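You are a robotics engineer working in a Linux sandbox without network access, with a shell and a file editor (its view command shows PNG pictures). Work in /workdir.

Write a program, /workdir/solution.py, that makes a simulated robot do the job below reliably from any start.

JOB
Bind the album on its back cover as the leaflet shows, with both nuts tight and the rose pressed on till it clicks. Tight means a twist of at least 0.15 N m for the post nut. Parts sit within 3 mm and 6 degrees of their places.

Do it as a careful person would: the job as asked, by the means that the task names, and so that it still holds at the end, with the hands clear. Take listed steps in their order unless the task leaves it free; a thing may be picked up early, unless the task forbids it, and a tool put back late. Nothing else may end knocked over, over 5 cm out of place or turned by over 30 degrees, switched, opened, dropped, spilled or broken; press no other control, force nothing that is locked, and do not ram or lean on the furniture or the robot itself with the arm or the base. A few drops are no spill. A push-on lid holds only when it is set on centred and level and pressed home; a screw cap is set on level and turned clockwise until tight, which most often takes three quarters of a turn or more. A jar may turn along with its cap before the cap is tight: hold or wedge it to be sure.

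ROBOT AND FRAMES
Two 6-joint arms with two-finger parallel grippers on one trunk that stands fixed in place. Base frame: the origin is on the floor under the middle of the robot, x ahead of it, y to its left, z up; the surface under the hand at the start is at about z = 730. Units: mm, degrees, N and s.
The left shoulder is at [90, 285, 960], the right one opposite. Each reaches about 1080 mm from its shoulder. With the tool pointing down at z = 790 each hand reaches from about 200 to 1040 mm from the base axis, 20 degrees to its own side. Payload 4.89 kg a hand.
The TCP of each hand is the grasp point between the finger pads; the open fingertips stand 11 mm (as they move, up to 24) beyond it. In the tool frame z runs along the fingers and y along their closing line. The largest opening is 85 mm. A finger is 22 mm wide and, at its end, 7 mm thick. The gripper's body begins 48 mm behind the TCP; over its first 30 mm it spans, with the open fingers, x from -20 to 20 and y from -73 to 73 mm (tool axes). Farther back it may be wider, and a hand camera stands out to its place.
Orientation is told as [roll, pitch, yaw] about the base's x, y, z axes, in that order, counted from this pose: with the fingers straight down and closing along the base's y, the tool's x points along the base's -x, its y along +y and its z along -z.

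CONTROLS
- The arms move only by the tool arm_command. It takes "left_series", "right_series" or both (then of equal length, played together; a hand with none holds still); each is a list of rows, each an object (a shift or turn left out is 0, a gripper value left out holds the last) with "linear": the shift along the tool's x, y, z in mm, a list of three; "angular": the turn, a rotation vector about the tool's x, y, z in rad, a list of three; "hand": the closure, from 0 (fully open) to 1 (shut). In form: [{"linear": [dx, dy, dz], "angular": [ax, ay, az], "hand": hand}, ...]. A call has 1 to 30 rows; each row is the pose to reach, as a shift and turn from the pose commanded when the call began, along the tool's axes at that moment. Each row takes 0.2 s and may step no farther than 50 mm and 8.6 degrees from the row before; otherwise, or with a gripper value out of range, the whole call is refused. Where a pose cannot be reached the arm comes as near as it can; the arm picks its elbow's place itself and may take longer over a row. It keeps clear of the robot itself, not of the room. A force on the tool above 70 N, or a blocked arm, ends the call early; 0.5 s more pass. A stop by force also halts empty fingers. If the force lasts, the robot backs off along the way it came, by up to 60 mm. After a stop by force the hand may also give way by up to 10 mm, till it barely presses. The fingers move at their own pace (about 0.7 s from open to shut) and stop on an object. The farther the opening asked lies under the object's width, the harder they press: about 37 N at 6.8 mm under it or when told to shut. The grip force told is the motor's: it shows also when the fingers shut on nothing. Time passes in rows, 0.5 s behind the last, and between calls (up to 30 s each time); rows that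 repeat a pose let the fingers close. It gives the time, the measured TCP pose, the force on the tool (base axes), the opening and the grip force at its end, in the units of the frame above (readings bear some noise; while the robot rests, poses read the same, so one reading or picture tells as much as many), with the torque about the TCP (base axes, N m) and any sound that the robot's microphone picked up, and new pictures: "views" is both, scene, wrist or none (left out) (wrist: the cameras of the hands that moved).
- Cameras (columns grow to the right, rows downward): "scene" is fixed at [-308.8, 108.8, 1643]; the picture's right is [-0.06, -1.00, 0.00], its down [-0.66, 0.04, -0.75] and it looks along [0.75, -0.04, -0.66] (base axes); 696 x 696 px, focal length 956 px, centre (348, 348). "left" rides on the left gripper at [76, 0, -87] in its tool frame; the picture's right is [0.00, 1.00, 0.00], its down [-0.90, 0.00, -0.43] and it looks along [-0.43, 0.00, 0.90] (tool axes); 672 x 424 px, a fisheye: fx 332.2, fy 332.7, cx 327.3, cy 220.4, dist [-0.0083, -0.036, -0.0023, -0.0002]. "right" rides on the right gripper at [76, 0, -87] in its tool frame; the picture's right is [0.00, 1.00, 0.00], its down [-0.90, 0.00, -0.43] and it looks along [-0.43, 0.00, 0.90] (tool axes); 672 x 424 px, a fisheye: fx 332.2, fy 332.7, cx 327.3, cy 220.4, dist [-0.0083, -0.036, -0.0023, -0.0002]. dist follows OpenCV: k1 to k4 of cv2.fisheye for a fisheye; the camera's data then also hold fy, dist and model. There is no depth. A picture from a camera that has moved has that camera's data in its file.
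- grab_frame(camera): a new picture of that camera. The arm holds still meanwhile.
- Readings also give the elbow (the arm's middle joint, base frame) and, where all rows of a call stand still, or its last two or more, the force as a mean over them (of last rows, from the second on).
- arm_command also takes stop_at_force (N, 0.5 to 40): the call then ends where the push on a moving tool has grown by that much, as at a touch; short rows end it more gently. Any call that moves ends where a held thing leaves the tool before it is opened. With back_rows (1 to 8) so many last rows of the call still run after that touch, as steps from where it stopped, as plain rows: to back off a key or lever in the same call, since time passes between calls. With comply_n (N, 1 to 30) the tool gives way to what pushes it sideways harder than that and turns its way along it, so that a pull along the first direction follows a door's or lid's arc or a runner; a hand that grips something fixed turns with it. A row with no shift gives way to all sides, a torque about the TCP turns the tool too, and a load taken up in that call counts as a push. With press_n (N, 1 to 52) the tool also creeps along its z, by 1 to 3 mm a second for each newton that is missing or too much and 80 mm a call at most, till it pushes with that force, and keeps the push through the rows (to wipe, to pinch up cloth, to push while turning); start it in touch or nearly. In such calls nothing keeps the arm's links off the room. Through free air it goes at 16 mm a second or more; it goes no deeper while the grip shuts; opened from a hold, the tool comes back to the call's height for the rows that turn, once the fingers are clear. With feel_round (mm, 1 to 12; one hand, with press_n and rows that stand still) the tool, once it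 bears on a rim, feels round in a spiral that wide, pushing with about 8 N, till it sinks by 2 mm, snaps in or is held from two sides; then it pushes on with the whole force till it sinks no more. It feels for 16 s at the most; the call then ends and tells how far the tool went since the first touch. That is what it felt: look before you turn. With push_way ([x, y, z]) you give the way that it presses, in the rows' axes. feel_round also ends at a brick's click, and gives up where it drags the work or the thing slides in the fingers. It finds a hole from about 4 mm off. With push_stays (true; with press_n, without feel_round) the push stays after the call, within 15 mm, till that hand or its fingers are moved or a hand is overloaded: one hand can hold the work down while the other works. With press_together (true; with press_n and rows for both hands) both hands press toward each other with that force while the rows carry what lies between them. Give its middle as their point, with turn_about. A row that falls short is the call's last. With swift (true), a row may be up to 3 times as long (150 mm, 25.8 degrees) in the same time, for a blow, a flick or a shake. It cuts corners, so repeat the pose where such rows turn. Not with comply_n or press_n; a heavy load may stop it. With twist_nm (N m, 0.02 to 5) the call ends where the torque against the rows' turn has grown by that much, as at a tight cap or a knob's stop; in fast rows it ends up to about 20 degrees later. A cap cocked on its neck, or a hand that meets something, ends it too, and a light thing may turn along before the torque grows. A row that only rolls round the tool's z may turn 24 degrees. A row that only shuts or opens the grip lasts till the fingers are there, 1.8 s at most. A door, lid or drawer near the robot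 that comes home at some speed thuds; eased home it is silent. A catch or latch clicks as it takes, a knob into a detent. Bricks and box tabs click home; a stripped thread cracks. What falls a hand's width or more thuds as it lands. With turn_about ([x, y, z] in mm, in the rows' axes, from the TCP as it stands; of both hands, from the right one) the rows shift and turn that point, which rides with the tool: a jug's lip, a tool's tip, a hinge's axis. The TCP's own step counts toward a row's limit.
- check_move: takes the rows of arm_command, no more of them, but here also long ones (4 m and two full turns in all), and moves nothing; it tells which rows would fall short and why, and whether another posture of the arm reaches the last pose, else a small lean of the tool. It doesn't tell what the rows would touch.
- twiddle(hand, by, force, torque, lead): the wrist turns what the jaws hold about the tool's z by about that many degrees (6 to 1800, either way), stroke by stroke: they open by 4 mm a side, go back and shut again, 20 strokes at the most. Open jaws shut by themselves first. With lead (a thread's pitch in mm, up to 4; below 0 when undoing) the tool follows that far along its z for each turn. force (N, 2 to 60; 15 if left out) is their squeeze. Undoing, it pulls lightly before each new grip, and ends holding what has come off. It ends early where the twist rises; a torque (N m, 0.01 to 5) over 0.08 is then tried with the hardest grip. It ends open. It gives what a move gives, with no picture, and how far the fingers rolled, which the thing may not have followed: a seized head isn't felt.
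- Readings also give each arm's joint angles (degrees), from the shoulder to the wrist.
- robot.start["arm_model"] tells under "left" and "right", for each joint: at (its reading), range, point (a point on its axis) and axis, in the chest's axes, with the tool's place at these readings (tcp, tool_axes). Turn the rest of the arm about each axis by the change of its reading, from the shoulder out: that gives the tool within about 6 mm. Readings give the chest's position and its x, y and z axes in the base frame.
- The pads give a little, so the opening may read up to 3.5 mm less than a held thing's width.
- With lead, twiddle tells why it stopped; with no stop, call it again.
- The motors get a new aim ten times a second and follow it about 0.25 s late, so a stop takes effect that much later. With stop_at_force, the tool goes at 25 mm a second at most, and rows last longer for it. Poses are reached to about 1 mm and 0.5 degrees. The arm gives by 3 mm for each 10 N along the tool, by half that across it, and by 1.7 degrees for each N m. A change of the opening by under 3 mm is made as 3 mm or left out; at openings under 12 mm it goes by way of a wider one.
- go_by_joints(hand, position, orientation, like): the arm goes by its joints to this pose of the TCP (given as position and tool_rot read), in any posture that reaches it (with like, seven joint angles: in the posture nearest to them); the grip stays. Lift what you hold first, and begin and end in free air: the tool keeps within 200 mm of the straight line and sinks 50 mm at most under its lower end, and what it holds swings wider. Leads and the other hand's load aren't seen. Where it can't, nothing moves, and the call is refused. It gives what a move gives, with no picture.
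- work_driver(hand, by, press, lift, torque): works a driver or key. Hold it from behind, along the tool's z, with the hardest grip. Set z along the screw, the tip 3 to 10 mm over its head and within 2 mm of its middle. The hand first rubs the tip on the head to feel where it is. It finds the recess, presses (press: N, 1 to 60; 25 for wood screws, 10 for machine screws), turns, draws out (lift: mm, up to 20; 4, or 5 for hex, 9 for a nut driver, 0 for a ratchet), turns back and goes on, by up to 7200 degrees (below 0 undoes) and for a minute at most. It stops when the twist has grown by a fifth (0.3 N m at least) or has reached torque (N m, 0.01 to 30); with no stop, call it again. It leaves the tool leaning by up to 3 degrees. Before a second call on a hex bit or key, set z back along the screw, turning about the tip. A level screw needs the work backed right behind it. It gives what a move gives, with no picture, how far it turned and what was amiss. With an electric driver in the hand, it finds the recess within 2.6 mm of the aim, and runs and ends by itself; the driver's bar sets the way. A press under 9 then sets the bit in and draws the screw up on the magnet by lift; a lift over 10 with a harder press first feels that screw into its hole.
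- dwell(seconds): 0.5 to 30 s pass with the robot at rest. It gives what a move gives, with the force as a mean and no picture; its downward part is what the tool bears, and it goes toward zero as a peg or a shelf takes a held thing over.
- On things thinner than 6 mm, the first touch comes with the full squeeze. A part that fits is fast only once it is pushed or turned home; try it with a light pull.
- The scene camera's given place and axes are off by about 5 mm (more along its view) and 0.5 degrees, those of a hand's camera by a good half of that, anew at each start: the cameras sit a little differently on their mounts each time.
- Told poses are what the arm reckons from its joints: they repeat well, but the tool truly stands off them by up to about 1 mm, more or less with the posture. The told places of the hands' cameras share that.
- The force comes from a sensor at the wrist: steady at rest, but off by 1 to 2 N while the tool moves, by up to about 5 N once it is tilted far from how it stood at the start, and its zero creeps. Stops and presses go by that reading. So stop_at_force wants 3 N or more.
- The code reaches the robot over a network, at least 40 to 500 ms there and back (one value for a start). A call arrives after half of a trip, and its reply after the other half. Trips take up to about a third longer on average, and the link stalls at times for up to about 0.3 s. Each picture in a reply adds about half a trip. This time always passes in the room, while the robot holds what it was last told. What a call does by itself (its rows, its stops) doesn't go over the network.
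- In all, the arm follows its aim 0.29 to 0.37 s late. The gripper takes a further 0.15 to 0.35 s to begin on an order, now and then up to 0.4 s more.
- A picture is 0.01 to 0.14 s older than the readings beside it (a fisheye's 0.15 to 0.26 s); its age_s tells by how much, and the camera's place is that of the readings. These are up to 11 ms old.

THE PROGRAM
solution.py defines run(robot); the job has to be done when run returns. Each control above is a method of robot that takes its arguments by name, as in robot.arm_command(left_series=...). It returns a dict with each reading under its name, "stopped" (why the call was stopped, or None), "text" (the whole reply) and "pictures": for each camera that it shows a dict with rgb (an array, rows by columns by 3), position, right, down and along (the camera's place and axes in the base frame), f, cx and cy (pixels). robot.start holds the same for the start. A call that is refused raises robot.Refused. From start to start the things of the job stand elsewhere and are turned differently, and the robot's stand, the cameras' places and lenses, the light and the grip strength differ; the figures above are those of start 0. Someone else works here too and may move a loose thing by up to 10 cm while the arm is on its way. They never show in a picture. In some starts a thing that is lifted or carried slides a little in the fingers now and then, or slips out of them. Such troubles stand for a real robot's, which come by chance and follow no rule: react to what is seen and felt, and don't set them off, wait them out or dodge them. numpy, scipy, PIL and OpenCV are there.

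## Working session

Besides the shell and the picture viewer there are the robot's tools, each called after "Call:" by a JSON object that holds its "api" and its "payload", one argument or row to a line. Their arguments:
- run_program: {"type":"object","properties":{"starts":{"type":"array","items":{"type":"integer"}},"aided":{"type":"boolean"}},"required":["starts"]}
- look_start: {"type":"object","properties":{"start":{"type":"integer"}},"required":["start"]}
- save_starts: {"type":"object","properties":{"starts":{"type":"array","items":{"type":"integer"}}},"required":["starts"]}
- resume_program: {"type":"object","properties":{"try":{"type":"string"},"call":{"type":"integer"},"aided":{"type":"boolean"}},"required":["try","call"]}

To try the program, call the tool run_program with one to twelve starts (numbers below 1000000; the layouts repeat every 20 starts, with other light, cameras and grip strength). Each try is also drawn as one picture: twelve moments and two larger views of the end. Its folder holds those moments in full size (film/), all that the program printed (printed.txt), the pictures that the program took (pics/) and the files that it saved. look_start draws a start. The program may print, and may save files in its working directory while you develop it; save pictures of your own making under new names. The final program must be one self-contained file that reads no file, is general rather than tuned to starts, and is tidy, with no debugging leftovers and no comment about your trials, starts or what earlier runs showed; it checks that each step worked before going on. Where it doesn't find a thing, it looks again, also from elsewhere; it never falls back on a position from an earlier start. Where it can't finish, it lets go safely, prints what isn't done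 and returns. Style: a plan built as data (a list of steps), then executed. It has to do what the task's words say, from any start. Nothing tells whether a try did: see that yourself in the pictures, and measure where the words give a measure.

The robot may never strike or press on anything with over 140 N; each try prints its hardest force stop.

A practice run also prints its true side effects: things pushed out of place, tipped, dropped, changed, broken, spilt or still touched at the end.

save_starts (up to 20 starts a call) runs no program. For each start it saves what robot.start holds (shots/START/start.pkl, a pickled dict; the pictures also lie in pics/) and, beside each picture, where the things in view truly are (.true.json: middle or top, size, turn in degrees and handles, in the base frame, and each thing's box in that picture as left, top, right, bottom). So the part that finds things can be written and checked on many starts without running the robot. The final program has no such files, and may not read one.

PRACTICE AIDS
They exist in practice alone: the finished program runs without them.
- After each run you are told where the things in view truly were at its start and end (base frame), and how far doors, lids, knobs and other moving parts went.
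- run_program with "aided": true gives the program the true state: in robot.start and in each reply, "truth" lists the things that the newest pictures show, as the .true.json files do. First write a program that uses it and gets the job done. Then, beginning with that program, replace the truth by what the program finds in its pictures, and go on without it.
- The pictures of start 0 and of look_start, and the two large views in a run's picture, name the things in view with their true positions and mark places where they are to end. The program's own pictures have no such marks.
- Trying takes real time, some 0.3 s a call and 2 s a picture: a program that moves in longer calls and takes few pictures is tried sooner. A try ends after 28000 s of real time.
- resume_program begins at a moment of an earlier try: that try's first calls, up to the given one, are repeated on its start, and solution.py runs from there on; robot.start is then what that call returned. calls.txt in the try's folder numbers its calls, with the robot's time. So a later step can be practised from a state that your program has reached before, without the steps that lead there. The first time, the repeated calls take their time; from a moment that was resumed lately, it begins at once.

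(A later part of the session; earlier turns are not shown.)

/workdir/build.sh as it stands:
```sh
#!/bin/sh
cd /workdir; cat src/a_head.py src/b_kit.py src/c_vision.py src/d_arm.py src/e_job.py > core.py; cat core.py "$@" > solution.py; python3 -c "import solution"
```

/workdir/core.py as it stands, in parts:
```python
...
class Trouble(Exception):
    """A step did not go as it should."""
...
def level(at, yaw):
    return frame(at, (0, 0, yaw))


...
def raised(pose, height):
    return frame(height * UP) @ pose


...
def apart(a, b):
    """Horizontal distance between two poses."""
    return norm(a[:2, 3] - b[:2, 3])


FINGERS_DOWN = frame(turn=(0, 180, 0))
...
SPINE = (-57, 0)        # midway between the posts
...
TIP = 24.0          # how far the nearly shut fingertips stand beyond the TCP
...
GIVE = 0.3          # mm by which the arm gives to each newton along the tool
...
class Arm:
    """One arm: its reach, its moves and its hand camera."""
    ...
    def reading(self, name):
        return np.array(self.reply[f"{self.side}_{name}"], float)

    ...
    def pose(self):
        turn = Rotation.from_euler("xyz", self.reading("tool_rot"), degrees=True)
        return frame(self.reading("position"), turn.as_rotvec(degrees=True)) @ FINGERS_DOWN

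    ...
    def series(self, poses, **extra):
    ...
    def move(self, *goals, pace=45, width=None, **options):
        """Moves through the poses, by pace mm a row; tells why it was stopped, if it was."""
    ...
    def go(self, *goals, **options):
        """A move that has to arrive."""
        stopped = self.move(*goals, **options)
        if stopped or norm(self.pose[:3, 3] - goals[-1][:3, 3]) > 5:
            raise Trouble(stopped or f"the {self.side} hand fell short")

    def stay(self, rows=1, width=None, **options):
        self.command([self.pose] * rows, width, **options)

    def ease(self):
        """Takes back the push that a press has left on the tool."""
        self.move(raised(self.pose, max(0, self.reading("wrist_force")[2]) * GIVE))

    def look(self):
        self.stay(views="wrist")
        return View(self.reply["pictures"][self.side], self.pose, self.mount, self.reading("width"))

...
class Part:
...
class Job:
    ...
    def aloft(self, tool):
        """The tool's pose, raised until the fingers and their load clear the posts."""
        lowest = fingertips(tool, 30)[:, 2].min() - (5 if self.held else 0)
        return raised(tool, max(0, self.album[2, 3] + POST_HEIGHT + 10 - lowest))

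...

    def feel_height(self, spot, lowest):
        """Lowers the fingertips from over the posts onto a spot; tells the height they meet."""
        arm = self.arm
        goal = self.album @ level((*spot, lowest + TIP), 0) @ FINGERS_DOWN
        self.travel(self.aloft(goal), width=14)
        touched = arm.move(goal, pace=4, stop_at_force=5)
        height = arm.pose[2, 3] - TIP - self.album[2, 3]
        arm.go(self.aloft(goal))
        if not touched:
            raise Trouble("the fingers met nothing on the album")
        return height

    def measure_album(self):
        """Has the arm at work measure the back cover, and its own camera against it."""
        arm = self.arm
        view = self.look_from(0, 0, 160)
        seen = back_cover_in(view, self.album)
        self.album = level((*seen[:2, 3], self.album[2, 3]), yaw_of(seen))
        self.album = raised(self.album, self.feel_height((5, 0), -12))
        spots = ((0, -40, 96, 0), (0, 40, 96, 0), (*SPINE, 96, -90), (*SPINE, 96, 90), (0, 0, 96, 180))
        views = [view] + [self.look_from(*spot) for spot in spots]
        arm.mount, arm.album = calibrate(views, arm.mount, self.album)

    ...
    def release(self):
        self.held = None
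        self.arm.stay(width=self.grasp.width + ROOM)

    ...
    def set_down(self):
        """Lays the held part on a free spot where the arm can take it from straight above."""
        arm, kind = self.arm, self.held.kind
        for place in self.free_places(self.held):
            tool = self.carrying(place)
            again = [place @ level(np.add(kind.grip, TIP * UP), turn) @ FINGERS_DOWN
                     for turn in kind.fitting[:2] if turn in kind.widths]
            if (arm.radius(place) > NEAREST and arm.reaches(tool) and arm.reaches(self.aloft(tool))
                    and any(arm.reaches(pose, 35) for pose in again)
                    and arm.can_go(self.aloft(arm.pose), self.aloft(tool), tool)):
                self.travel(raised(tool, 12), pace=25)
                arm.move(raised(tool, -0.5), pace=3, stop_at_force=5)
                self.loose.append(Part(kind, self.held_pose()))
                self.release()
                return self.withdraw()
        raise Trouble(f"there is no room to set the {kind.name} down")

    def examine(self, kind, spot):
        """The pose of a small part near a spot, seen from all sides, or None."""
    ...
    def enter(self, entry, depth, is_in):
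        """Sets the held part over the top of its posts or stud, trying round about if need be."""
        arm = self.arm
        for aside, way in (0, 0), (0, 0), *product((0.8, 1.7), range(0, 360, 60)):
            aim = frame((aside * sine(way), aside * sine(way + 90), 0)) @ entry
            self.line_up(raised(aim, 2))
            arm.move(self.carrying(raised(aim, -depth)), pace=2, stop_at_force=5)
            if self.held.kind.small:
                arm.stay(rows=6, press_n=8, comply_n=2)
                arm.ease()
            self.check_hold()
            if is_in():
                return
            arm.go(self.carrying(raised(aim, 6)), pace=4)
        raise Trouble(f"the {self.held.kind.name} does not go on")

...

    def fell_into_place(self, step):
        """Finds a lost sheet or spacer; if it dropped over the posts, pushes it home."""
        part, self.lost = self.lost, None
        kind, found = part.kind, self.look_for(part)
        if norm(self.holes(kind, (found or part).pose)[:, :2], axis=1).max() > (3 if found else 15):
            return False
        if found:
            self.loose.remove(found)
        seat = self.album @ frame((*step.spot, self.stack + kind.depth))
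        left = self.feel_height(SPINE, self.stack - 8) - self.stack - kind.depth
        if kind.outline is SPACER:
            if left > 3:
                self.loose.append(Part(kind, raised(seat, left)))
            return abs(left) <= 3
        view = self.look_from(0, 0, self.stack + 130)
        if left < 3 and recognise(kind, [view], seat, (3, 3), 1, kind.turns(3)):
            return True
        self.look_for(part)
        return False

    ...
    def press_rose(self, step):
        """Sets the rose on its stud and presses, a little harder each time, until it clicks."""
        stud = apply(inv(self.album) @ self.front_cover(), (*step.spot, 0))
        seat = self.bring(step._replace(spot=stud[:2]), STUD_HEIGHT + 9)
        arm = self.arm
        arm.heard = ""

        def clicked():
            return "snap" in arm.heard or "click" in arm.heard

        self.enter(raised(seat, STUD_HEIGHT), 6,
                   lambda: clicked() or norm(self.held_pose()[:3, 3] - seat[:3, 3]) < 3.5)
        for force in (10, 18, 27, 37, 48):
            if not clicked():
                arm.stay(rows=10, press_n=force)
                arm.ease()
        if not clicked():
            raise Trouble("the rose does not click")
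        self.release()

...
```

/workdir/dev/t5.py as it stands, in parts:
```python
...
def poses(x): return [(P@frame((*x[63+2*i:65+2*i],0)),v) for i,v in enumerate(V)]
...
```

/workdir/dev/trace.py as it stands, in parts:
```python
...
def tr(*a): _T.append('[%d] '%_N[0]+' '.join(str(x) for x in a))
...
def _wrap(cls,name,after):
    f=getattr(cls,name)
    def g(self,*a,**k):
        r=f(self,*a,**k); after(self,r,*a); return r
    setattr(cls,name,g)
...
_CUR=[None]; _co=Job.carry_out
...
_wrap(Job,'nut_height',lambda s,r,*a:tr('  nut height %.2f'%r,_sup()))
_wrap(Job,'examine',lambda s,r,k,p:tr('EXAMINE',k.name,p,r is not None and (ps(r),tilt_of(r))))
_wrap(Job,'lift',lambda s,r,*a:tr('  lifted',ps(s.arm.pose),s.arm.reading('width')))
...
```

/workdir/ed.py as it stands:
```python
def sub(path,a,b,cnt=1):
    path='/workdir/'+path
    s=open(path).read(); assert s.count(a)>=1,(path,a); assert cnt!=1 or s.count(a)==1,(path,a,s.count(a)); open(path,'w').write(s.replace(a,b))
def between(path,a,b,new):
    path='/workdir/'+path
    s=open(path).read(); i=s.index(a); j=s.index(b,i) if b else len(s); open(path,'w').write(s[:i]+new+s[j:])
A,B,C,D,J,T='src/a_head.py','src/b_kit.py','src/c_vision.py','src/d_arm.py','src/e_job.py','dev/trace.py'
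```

```bash
cd /workdir && cat > /tmp/e.py <<'E'
from ed import *
between(J,"    def feel_height(","    def measure_album",'''    def feel_height(self, spot, lowest, press=0):
        """Lowers the fingertips onto a spot of the album, maybe presses it, and tells its height."""
        arm = self.arm
        goal = self.album @ level((*spot, lowest + TIP), 0) @ FINGERS_DOWN
        arm.go(self.aloft(arm.pose))
        arm.go(self.aloft(goal), width=14)
        if not arm.move(goal, pace=4, stop_at_force=5):
            raise Trouble("the fingers met nothing on the album")
        if press:
            arm.press(press)
        height = arm.pose[2, 3] - TIP - self.album[2, 3]
        arm.go(self.aloft(goal))
        return height

''')
between(D,"    def ease(self)","    def look(self)",'''    def press(self, force, **options):
        """Pushes down with this force for a moment, then eases off."""
        self.stay(rows=10, press_n=force, **options)
        self.move(raised(self.pose, max(0, self.reading("wrist_force")[2]) * GIVE))

''')
sub(J,"""                arm.stay(rows=6, press_n=8, comply_n=2)
                arm.ease()
""","""                arm.press(8, comply_n=2)
""")
sub(J,"""                arm.stay(rows=10, press_n=force)
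                arm.ease()
""","""                arm.press(force)
""")
sub(J,"    def fell_into_place(",'''    def press_spine(self, kind):
        """Presses the newest layer flat between the posts; tells by how much it lies too high."""
        return self.feel_height(SPINE, self.stack - 8, press=20) - self.stack - kind.depth

    def fell_into_place(''')
sub(J,"left = self.feel_height(SPINE, self.stack - 8) - self.stack - kind.depth","left = self.press_spine(kind)")
sub(J,"""            self.release()
        self.stack +=""","""            self.release()
            if abs(self.press_spine(kind)) > 2.5:
                self.lost = Part(kind, seat)
                raise Trouble(f"the {kind.name} does not lie flat on the stack")
        self.stack +=""")
sub(T,"_wrap(Job,'examine'","_wrap(Job,'press_spine',lambda s,r,k:tr('  spine %.1f'%r))\n_wrap(Job,'examine'")
E
./py /tmp/e.py; cat > dev/drop.py <<'E'
_cmd=Arm.command; _R=[]; _DROPS={}
def _command(s,poses,width,**o):
    j=_JOB[0]
    if not _R: _R.append(np.random.default_rng(int(abs(s.mount[:3,3].sum())*1000)))
    R=_R[0]; name=_CUR[0].name
    high=[k for k,p in enumerate(poses) if j.held and p[2,3]>j.album[2,3]+75]
    if j.held and width is None and not o and len(poses)>3 and high and norm(poses[-1][:3,3]-s.pose[:3,3])>30 and _DROPS.get(name,0)<1 and R.random()<(0.15 if apart(poses[-1],s.pose)<5 else 0.6):
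        k=R.choice(high); _DROPS[name]=_DROPS.get(name,0)+1
        ser=s.series(poses[:k+1]+poses[k:k+1]*3); rows=list(ser.values())[0]
        for r in rows[max(k-1,high[0]):]: r['hand']=1-(j.grasp.width+16)/85
        s.reply=s.robot.arm_command(**ser); _cmd(s,[s.pose],0)
        s.reply=dict(s.reply,stopped='TEST DROP'); return
    _cmd(s,poses,width,**o)
Arm.command=_command
_p2=print
def print(*a):
    global _print
    keep=_print
    if 'TEST DROP' in str(a[0]): _print=lambda *a:None
    _p2(*a); _print=keep
E
./build.sh dev/trace.py dev/drop.py
```

```text
(no output)
```

Call:
{"api": "run_program", "payload": {
  "starts": [2,3,7,8,10,11,14,16],
  "aided": true
}}

```text
start 2: the program ran to its end; ended at 540 s after 292 calls; force stops 0; side effects: none; picture: runs/024_start2/film.png
truly, at the start (base frame, mm): green album page middle [587.0, 174.0, 742.0], turned 165.0 degrees; spine spacer middle [707.0, 117.0, 740.0], turned 141.0 degrees; yellow album page middle [877.0, -332.0, 742.0], turned -49.0 degrees; spine spacer middle [891.0, -134.0, 740.0], turned 174.0 degrees; pink album page middle [969.0, -240.0, 742.0], turned -43.0 degrees; spine spacer middle [425.0, -60.0, 740.0], turned -142.0 degrees; blue album page middle [447.0, 81.0, 742.0], turned -43.0 degrees; spine spacer middle [739.0, -268.0, 740.0], turned -164.0 degrees; front cover middle [636.0, -184.0, 742.0], turned -44.0 degrees; post nut middle [382.0, 18.0, 742.0], turned -63.0 degrees; post nut middle [496.0, -48.0, 742.0], turned -152.0 degrees; cover rose middle [771.0, -360.0, 745.0], turned 128.0 degrees; album project board middle [707.0, -113.0, 735.0], turned -45.0 degrees; back cover middle [728.0, -92.0, 767.0], turned -45.0 degrees
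truly, at the end (base frame, mm): green album page middle [728.0, -92.0, 746.0], turned -45.0 degrees; spine spacer middle [707.0, 117.0, 740.0], turned 141.0 degrees; yellow album page middle [877.0, -332.0, 742.0], turned -49.0 degrees; spine spacer middle [891.0, -134.0, 740.0], turned 174.0 degrees; pink album page middle [969.0, -240.0, 742.0], turned -43.0 degrees; spine spacer middle [425.0, -60.0, 740.0], turned -142.0 degrees; blue album page middle [447.0, 81.0, 742.0], turned -43.0 degrees; spine spacer middle [739.0, -268.0, 740.0], turned -164.0 degrees; front cover middle [637.0, -184.0, 742.0], turned -44.0 degrees; post nut middle [382.0, 19.0, 742.0], turned -63.0 degrees; post nut middle [497.0, -48.0, 742.0], turned -152.0 degrees; cover rose middle [772.0, -360.0, 745.0], turned 128.0 degrees; door lever middle [573.0, 801.0, 1021.0], turned to -0.0 degrees (shut 0.0, open 40.0)
truly, parts that move: door lever turns from 0 (shut) to 40 (open) degrees: -0 at the start, -0 to -0 on the way, -0 at the end
[76] put on the green page: the green page does not lie flat on the stack
[118] put on the green page: the green page does not lie flat on the stack
[161] put on the green page: the green page does not lie flat on the stack
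[204] put on the green page: the green page does not lie flat on the stack
[247] put on the green page: the green page does not lie flat on the stack
[290] put on the green page: the green page does not lie flat on the stack
[290] Not done: put on the green page; put on the first spacer; put on the yellow page; put on the second spacer; put on the pink page; put on the third spacer; put o

start 3: the program ran to its end; ended at 492 s after 266 calls; force stops 0; side effects: none; picture: runs/024_start3/film.png
truly, at the start (base frame, mm): green album page middle [615.0, 184.0, 742.0], turned -42.0 degrees; spine spacer middle [646.0, 262.0, 734.0], turned -135.0 degrees; yellow album page middle [912.0, -297.0, 742.0], turned -49.0 degrees; spine spacer middle [944.0, -51.0, 740.0], turned -68.0 degrees; pink album page middle [1035.0, -201.0, 742.0], turned 63.0 degrees; spine spacer middle [382.0, 44.0, 738.0], turned 40.0 degrees; blue album page middle [523.0, 92.0, 742.0], turned -48.0 degrees; spine spacer middle [806.0, -226.0, 740.0], turned -39.0 degrees; front cover middle [672.0, -148.0, 742.0], turned -44.0 degrees; post nut middle [449.0, 39.0, 742.0], turned -45.0 degrees; post nut middle [506.0, -50.0, 742.0], turned 84.0 degrees; cover rose middle [823.0, -368.0, 745.0], turned -12.0 degrees; album project board middle [742.0, -78.0, 735.0], turned -45.0 degrees; back cover middle [764.0, -57.0, 767.0], turned -45.0 degrees
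truly, at the end (base frame, mm): green album page middle [764.0, -56.0, 746.0], turned -45.0 degrees; spine spacer middle [646.0, 262.0, 734.0], turned -135.0 degrees; yellow album page middle [912.0, -297.0, 742.0], turned -49.0 degrees; spine spacer middle [944.0, -50.0, 740.0], turned -68.0 degrees; pink album page middle [1035.0, -201.0, 742.0], turned 63.0 degrees; spine spacer middle [382.0, 44.0, 738.0], turned 40.0 degrees; blue album page middle [524.0, 92.0, 742.0], turned -48.0 degrees; spine spacer middle [806.0, -226.0, 740.0], turned -39.0 degrees; front cover middle [672.0, -148.0, 742.0], turned -44.0 degrees; post nut middle [449.0, 39.0, 742.0], turned -45.0 degrees; post nut middle [506.0, -50.0, 742.0], turned 84.0 degrees; cover rose middle [823.0, -368.0, 745.0], turned -12.0 degrees
[93] put on the green page: the green page does not lie flat on the stack
[136] put on the green page: the green page does not lie flat on the stack
[176] put on the green page: the green page does not lie flat on the stack
[218] put on the green page: the green page does not lie flat on the stack
[264] put on the green page: the right hand fell short
[264] Not done: put on the green page; put on the first spacer; put on the yellow page; put on the second spacer; put on the pink page; put on the third spacer; put o

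start 7: the program ran to its end; ended at 423 s after 255 calls; force stops 0; side effects: none; picture: runs/024_start7/film.png
truly, at the start (base frame, mm): green album page middle [596.0, -217.0, 742.0], turned -174.0 degrees; spine spacer middle [550.0, -330.0, 740.0], turned -86.0 degrees; yellow album page middle [435.0, -755.0, 742.0], turned -94.0 degrees; spine spacer middle [610.0, -482.0, 740.0], turned 75.0 degrees; pink album page middle [605.0, -798.0, 742.0], turned -177.0 degrees; spine spacer middle [410.0, -330.0, 740.0], turned -93.0 degrees; blue album page middle [437.0, -175.0, 742.0], turned -96.0 degrees; spine spacer middle [410.0, -630.0, 740.0], turned -84.0 degrees; front cover middle [371.0, -518.0, 742.0], turned -76.0 degrees; post nut middle [332.0, -206.0, 742.0], turned -163.0 degrees; post nut middle [332.0, -261.0, 742.0], turned -126.0 degrees; cover rose middle [313.0, -664.0, 745.0], turned -71.0 degrees; album project board middle [470.0, -480.0, 735.0], turned -90.0 degrees; back cover middle [500.0, -480.0, 767.0], turned -90.0 degrees
truly, at the end (base frame, mm): green album page middle [500.0, -479.0, 746.0], turned -90.0 degrees; spine spacer middle [550.0, -330.0, 740.0], turned -86.0 degrees; yellow album page middle [435.0, -755.0, 742.0], turned -94.0 degrees; spine spacer middle [610.0, -482.0, 740.0], turned 75.0 degrees; pink album page middle [605.0, -798.0, 742.0], turned -177.0 degrees; spine spacer middle [410.0, -330.0, 740.0], turned -93.0 degrees; blue album page middle [437.0, -175.0, 742.0], turned -96.0 degrees; spine spacer middle [410.0, -630.0, 740.0], turned -84.0 degrees; front cover middle [371.0, -518.0, 742.0], turned -76.0 degrees; post nut middle [332.0, -206.0, 742.0], turned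 -163.0 degrees; post nut middle [332.0, -261.0, 742.0], turned -126.0 degrees; cover rose middle [313.0, -664.0, 745.0], turned -71.0 degrees; back cover middle [501.0, -479.0, 767.0], turned -90.0 degrees; album project board middle [470.0, -480.0, 735.0], turned -90.0 degrees; album leaflet middle [820.0, -485.0, 863.0], turned -97.0 degrees
[72] put on the green page: the green page does not lie flat on the stack
[114] put on the green page: the green page does not lie flat on the stack
[168] put on the green page: the green page does not lie flat on the stack
[207] put on the green page: the green page does not lie flat on the stack
[253] put on the green page: the green page does not lie flat on the stack
[253] Not done: put on the green page; put on the first spacer; put on the yellow page; put on the second spacer; put on the pink page; put on the third spacer; put o

start 8: the program ran to its end; ended at 503 s after 290 calls; force stops 0; side effects: none; picture: runs/024_start8/film.png
truly, at the start (base frame, mm): green album page middle [580.0, 219.0, 742.0], turned -42.0 degrees; spine spacer middle [705.0, 179.0, 740.0], turned -13.0 degrees; yellow album page middle [877.0, -262.0, 742.0], turned -49.0 degrees; spine spacer middle [870.0, -70.0, 740.0], turned 0.0 degrees; pink album page middle [969.0, -170.0, 742.0], turned -43.0 degrees; spine spacer middle [609.0, 78.0, 740.0], turned 117.0 degrees; blue album page middle [488.0, 127.0, 742.0], turned -48.0 degrees; spine spacer middle [724.0, -192.0, 740.0], turned -44.0 degrees; front cover middle [636.0, -113.0, 742.0], turned -44.0 degrees; post nut middle [446.0, 23.0, 742.0], turned 130.0 degrees; post nut middle [384.0, 97.0, 742.0], turned 137.0 degrees; cover rose middle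 [805.0, -339.0, 745.0], turned -152.0 degrees; album project board middle [707.0, -42.0, 735.0], turned -45.0 degrees; back cover middle [728.0, -21.0, 767.0], turned -45.0 degrees
truly, at the end (base frame, mm): green album page middle [728.0, -21.0, 746.0], turned -45.0 degrees; spine spacer middle [705.0, 179.0, 740.0], turned -13.0 degrees; yellow album page middle [877.0, -262.0, 742.0], turned -49.0 degrees; spine spacer middle [871.0, -70.0, 740.0], turned -1.0 degrees; pink album page middle [969.0, -170.0, 742.0], turned -43.0 degrees; spine spacer middle [609.0, 79.0, 740.0], turned 117.0 degrees; blue album page middle [488.0, 127.0, 742.0], turned -48.0 degrees; spine spacer middle [724.0, -192.0, 740.0], turned -44.0 degrees; front cover middle [637.0, -113.0, 742.0], turned -44.0 degrees; post nut middle [446.0, 23.0, 742.0], turned 130.0 degrees; post nut middle [384.0, 97.0, 742.0], turned 137.0 degrees; cover rose middle [805.0, -339.0, 745.0], turned -152.0 degrees
[73] put on the green page: the green page does not lie flat on the stack
[127] put on the green page: the green page does not lie flat on the stack
[167] put on the green page: the right hand fell short
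[202] put on the green page: the green page does not lie flat on the stack
[245] put on the green page: the green page does not lie flat on the stack
[288] put on the green page: the right hand fell short
[288] Not done: put on the green page; put on the first spacer; put on the yellow page; put on the second spacer; put on the pink page; put on the third spacer; put o

start 10: the program ran to its end; ended at 610 s after 283 calls; force stops 0; side effects: none; picture: runs/024_start10/film.png
truly, at the start (base frame, mm): green album page middle [540.0, 172.0, 742.0], turned 136.0 degrees; spine spacer middle [661.0, 153.0, 740.0], turned 46.0 degrees; yellow album page middle [877.0, -332.0, 742.0], turned -49.0 degrees; spine spacer middle [897.0, -91.0, 740.0], turned -25.0 degrees; pink album page middle [970.0, -201.0, 742.0], turned -118.0 degrees; spine spacer middle [559.0, -50.0, 740.0], turned -48.0 degrees; blue album page middle [488.0, 57.0, 742.0], turned -48.0 degrees; spine spacer middle [770.0, -223.0, 740.0], turned 143.0 degrees; front cover middle [636.0, -184.0, 742.0], turned -44.0 degrees; post nut middle [425.0, -15.0, 742.0], turned -61.0 degrees; post nut middle [456.0, -39.0, 742.0], turned -45.0 degrees; cover rose middle [825.0, -152.0, 745.0], turned 43.0 degrees; album project board middle [707.0, -113.0, 735.0], turned -45.0 degrees; back cover middle [728.0, -92.0, 767.0], turned -45.0 degrees
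truly, at the end (base frame, mm): green album page middle [728.0, -91.0, 746.0], turned -45.0 degrees; spine spacer middle [662.0, 154.0, 740.0], turned 46.0 degrees; yellow album page middle [877.0, -332.0, 742.0], turned -49.0 degrees; spine spacer middle [897.0, -90.0, 740.0], turned -25.0 degrees; pink album page middle [970.0, -201.0, 742.0], turned -118.0 degrees; spine spacer middle [559.0, -49.0, 740.0], turned -48.0 degrees; blue album page middle [488.0, 57.0, 742.0], turned -48.0 degrees; spine spacer middle [770.0, -223.0, 740.0], turned 143.0 degrees; front cover middle [637.0, -184.0, 742.0], turned -44.0 degrees; post nut middle [425.0, -15.0, 742.0], turned -61.0 degrees; post nut middle [456.0, -39.0, 742.0], turned -45.0 degrees; cover rose middle [826.0, -152.0, 745.0], turned 43.0 degrees
[73] put on the green page: the green page does not lie flat on the stack
[118] put on the green page: the green page does not lie flat on the stack
[158] put on the green page: the green page does not lie flat on the stack
[201] put on the green page: the green page does not lie flat on the stack
[241] put on the green page: the green page does not lie flat on the stack
[281] put on the green page: the green page does not lie flat on the stack
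[281] Not done: put on the green page; put on the first spacer; put on the yellow page; put on the second spacer; put on the pink page; put on the third spacer; put o

start 11: the program ran to its end; ended at 466 s after 237 calls; force stops 0; side effects: none; picture: runs/024_start11/film.png
truly, at the start (base frame, mm): green album page middle [580.0, -207.0, 742.0], turned -81.0 degrees; spine spacer middle [550.0, -330.0, 740.0], turned -86.0 degrees; yellow album page middle [389.0, -816.0, 742.0], turned 9.0 degrees; spine spacer middle [624.0, -560.0, 740.0], turned 174.0 degrees; pink album page middle [575.0, -700.0, 742.0], turned 94.0 degrees; spine spacer middle [340.0, -324.0, 740.0], turned 107.0 degrees; blue album page middle [435.0, -205.0, 742.0], turned -93.0 degrees; spine spacer middle [431.0, -596.0, 740.0], turned 71.0 degrees; front cover middle [370.0, -480.0, 742.0], turned -89.0 degrees; post nut middle [322.0, -174.0, 742.0], turned -124.0 degrees; post nut middle [338.0, -235.0, 742.0], turned -156.0 degrees; cover rose middle [524.0, -595.0, 745.0], turned 141.0 degrees; back cover middle [500.0, -480.0, 767.0], turned -90.0 degrees; album project board middle [470.0, -480.0, 735.0], turned -90.0 degrees; album leaflet middle [806.0, -502.0, 863.0], turned -80.0 degrees
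truly, at the end (base frame, mm): green album page middle [500.0, -480.0, 746.0], turned -90.0 degrees; spine spacer middle [550.0, -330.0, 740.0], turned -86.0 degrees; yellow album page middle [389.0, -816.0, 742.0], turned 9.0 degrees; spine spacer middle [624.0, -560.0, 740.0], turned 174.0 degrees; pink album page middle [575.0, -700.0, 742.0], turned 94.0 degrees; spine spacer middle [340.0, -324.0, 740.0], turned 107.0 degrees; blue album page middle [435.0, -205.0, 742.0], turned -93.0 degrees; spine spacer middle [431.0, -596.0, 740.0], turned 71.0 degrees; front cover middle [370.0, -480.0, 742.0], turned -89.0 degrees; post nut middle [322.0, -174.0, 742.0], turned -124.0 degrees; post nut middle [338.0, -235.0, 742.0], turned -156.0 degrees; cover rose middle [524.0, -595.0, 745.0], turned 141.0 degrees; back cover middle [500.0, -480.0, 767.0], turned -90.0 degrees; album project board middle [470.0, -480.0, 735.0], turned -90.0 degrees; album leaflet middle [806.0, -502.0, 863.0], turned -80.0 degrees
[52] put on the green page: the green page does not lie flat on the stack
[95] put on the green page: the green page does not lie flat on the stack
[135] put on the green page: the green page does not lie flat on the stack
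[175] put on the green page: the green page does not lie flat on the stack
[208] put on the green page: the green page has left the hand
[235] Not done: put on the green page; put on the first spacer; put on the yellow page; put on the second spacer; put on the pink page; put on the third spacer; put o

start 14: the program ran to its end; ended at 403 s after 238 calls; force stops 0; side effects: none; picture: runs/024_start14/film.png
truly, at the start (base frame, mm): green album page middle [556.0, -166.0, 742.0], turned -32.0 degrees; spine spacer middle [575.0, -279.0, 740.0], turned -92.0 degrees; yellow album page middle [385.0, -705.0, 742.0], turned -94.0 degrees; spine spacer middle [577.0, -484.0, 740.0], turned -30.0 degrees; pink album page middle [546.0, -701.0, 742.0], turned -3.0 degrees; spine spacer middle [360.0, -280.0, 740.0], turned -93.0 degrees; blue album page middle [385.0, -155.0, 742.0], turned -93.0 degrees; spine spacer middle [388.0, -574.0, 740.0], turned -110.0 degrees; front cover middle [320.0, -430.0, 742.0], turned -89.0 degrees; post nut middle [282.0, -218.0, 742.0], turned -17.0 degrees; post nut middle [277.0, -94.0, 742.0], turned 39.0 degrees; cover rose middle [281.0, -659.0, 745.0], turned 134.0 degrees; folded yellow t-shirt middle [455.0, -955.0, 761.0], turned -89.0 degrees
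truly, at the end (base frame, mm): green album page middle [450.0, -430.0, 746.0], turned -90.0 degrees; spine spacer middle [575.0, -279.0, 740.0], turned -92.0 degrees; yellow album page middle [385.0, -705.0, 742.0], turned -94.0 degrees; spine spacer middle [577.0, -484.0, 740.0], turned -30.0 degrees; pink album page middle [546.0, -701.0, 742.0], turned -3.0 degrees; spine spacer middle [360.0, -280.0, 740.0], turned -93.0 degrees; blue album page middle [385.0, -155.0, 742.0], turned -93.0 degrees; spine spacer middle [388.0, -574.0, 740.0], turned -110.0 degrees; front cover middle [320.0, -430.0, 742.0], turned -89.0 degrees; post nut middle [282.0, -218.0, 742.0], turned -17.0 degrees; post nut middle [277.0, -94.0, 742.0], turned 39.0 degrees; cover rose middle [281.0, -659.0, 745.0], turned 134.0 degrees; back cover middle [451.0, -430.0, 767.0], turned -90.0 degrees; album project board middle [420.0, -430.0, 735.0], turned -90.0 degrees; album leaflet middle [799.0, -433.0, 863.0], turned -95.0 degrees
[71] put on the green page: the green page does not lie flat on the stack
[114] put on the green page: the green page does not lie flat on the stack
[154] put on the green page: the green page does not lie flat on the stack
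[194] put on the green page: the green page does not lie flat on the stack
[236] put on the green page: the green page does not lie flat on the stack
[236] Not done: put on the green page; put on the first spacer; put on the yellow page; put on the second spacer; put on the pink page; put on the third spacer; put o

start 16: the program ran to its end; ended at 799 s after 485 calls; force stops 0; side effects: none; picture: runs/024_start16/film.png
truly, at the start (base frame, mm): green album page middle [606.0, 240.0, 742.0], turned 25.0 degrees; spine spacer middle [658.0, 120.0, 740.0], turned -41.0 degrees; yellow album page middle [877.0, -262.0, 742.0], turned -49.0 degrees; spine spacer middle [882.0, 4.0, 740.0], turned -10.0 degrees; pink album page middle [993.0, -163.0, 742.0], turned 98.0 degrees; spine spacer middle [559.0, 21.0, 740.0], turned -48.0 degrees; blue album page middle [457.0, 152.0, 742.0], turned 140.0 degrees; spine spacer middle [778.0, -161.0, 740.0], turned 58.0 degrees; front cover middle [636.0, -113.0, 742.0], turned -44.0 degrees; post nut middle [385.0, 101.0, 742.0], turned 1.0 degrees; post nut middle [456.0, 32.0, 742.0], turned -45.0 degrees; cover rose middle [803.0, -353.0, 745.0], turned -64.0 degrees; album project board middle [707.0, -42.0, 735.0], turned -45.0 degrees; back cover middle [728.0, -21.0, 767.0], turned -45.0 degrees
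truly, at the end (base frame, mm): green album page middle [701.0, 6.0, 778.0], turned -47.0 degrees; spine spacer middle [714.0, 159.0, 740.0], turned -45.0 degrees; yellow album page middle [907.0, -237.0, 742.0], turned -53.0 degrees; spine spacer middle [931.0, 27.0, 740.0], turned -14.0 degrees; pink album page middle [1030.0, -147.0, 742.0], turned 93.0 degrees; spine spacer middle [609.0, 66.0, 740.0], turned -52.0 degrees; blue album page middle [516.0, 203.0, 742.0], turned 136.0 degrees; spine spacer middle [815.0, -130.0, 740.0], turned 54.0 degrees; front cover middle [678.0, -73.0, 742.0], turned -48.0 degrees; post nut middle [441.0, 157.0, 742.0], turned -3.0 degrees; post nut middle [507.0, 84.0, 742.0], turned -49.0 degrees; cover rose middle [827.0, -323.0, 745.0], turned -68.0 degrees
truly, parts that move: door lever turns from 0 (shut) to 40 (open) degrees: -0 at the start, -0 to -0 on the way, -0 at the end
[105] put on the green page: the green page could not be taken
[151] put on the green page: the green page could not be taken
[303] put on the green page: the green page does not go on
[360] put on the green page: the green page has left the hand
[480] put on the green page: the green page does not go on
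[480] Not done: put on the green page; put on the first spacer; put on the yellow page; put on the second spacer; put on the pink page; put on the third spacer; put o
```

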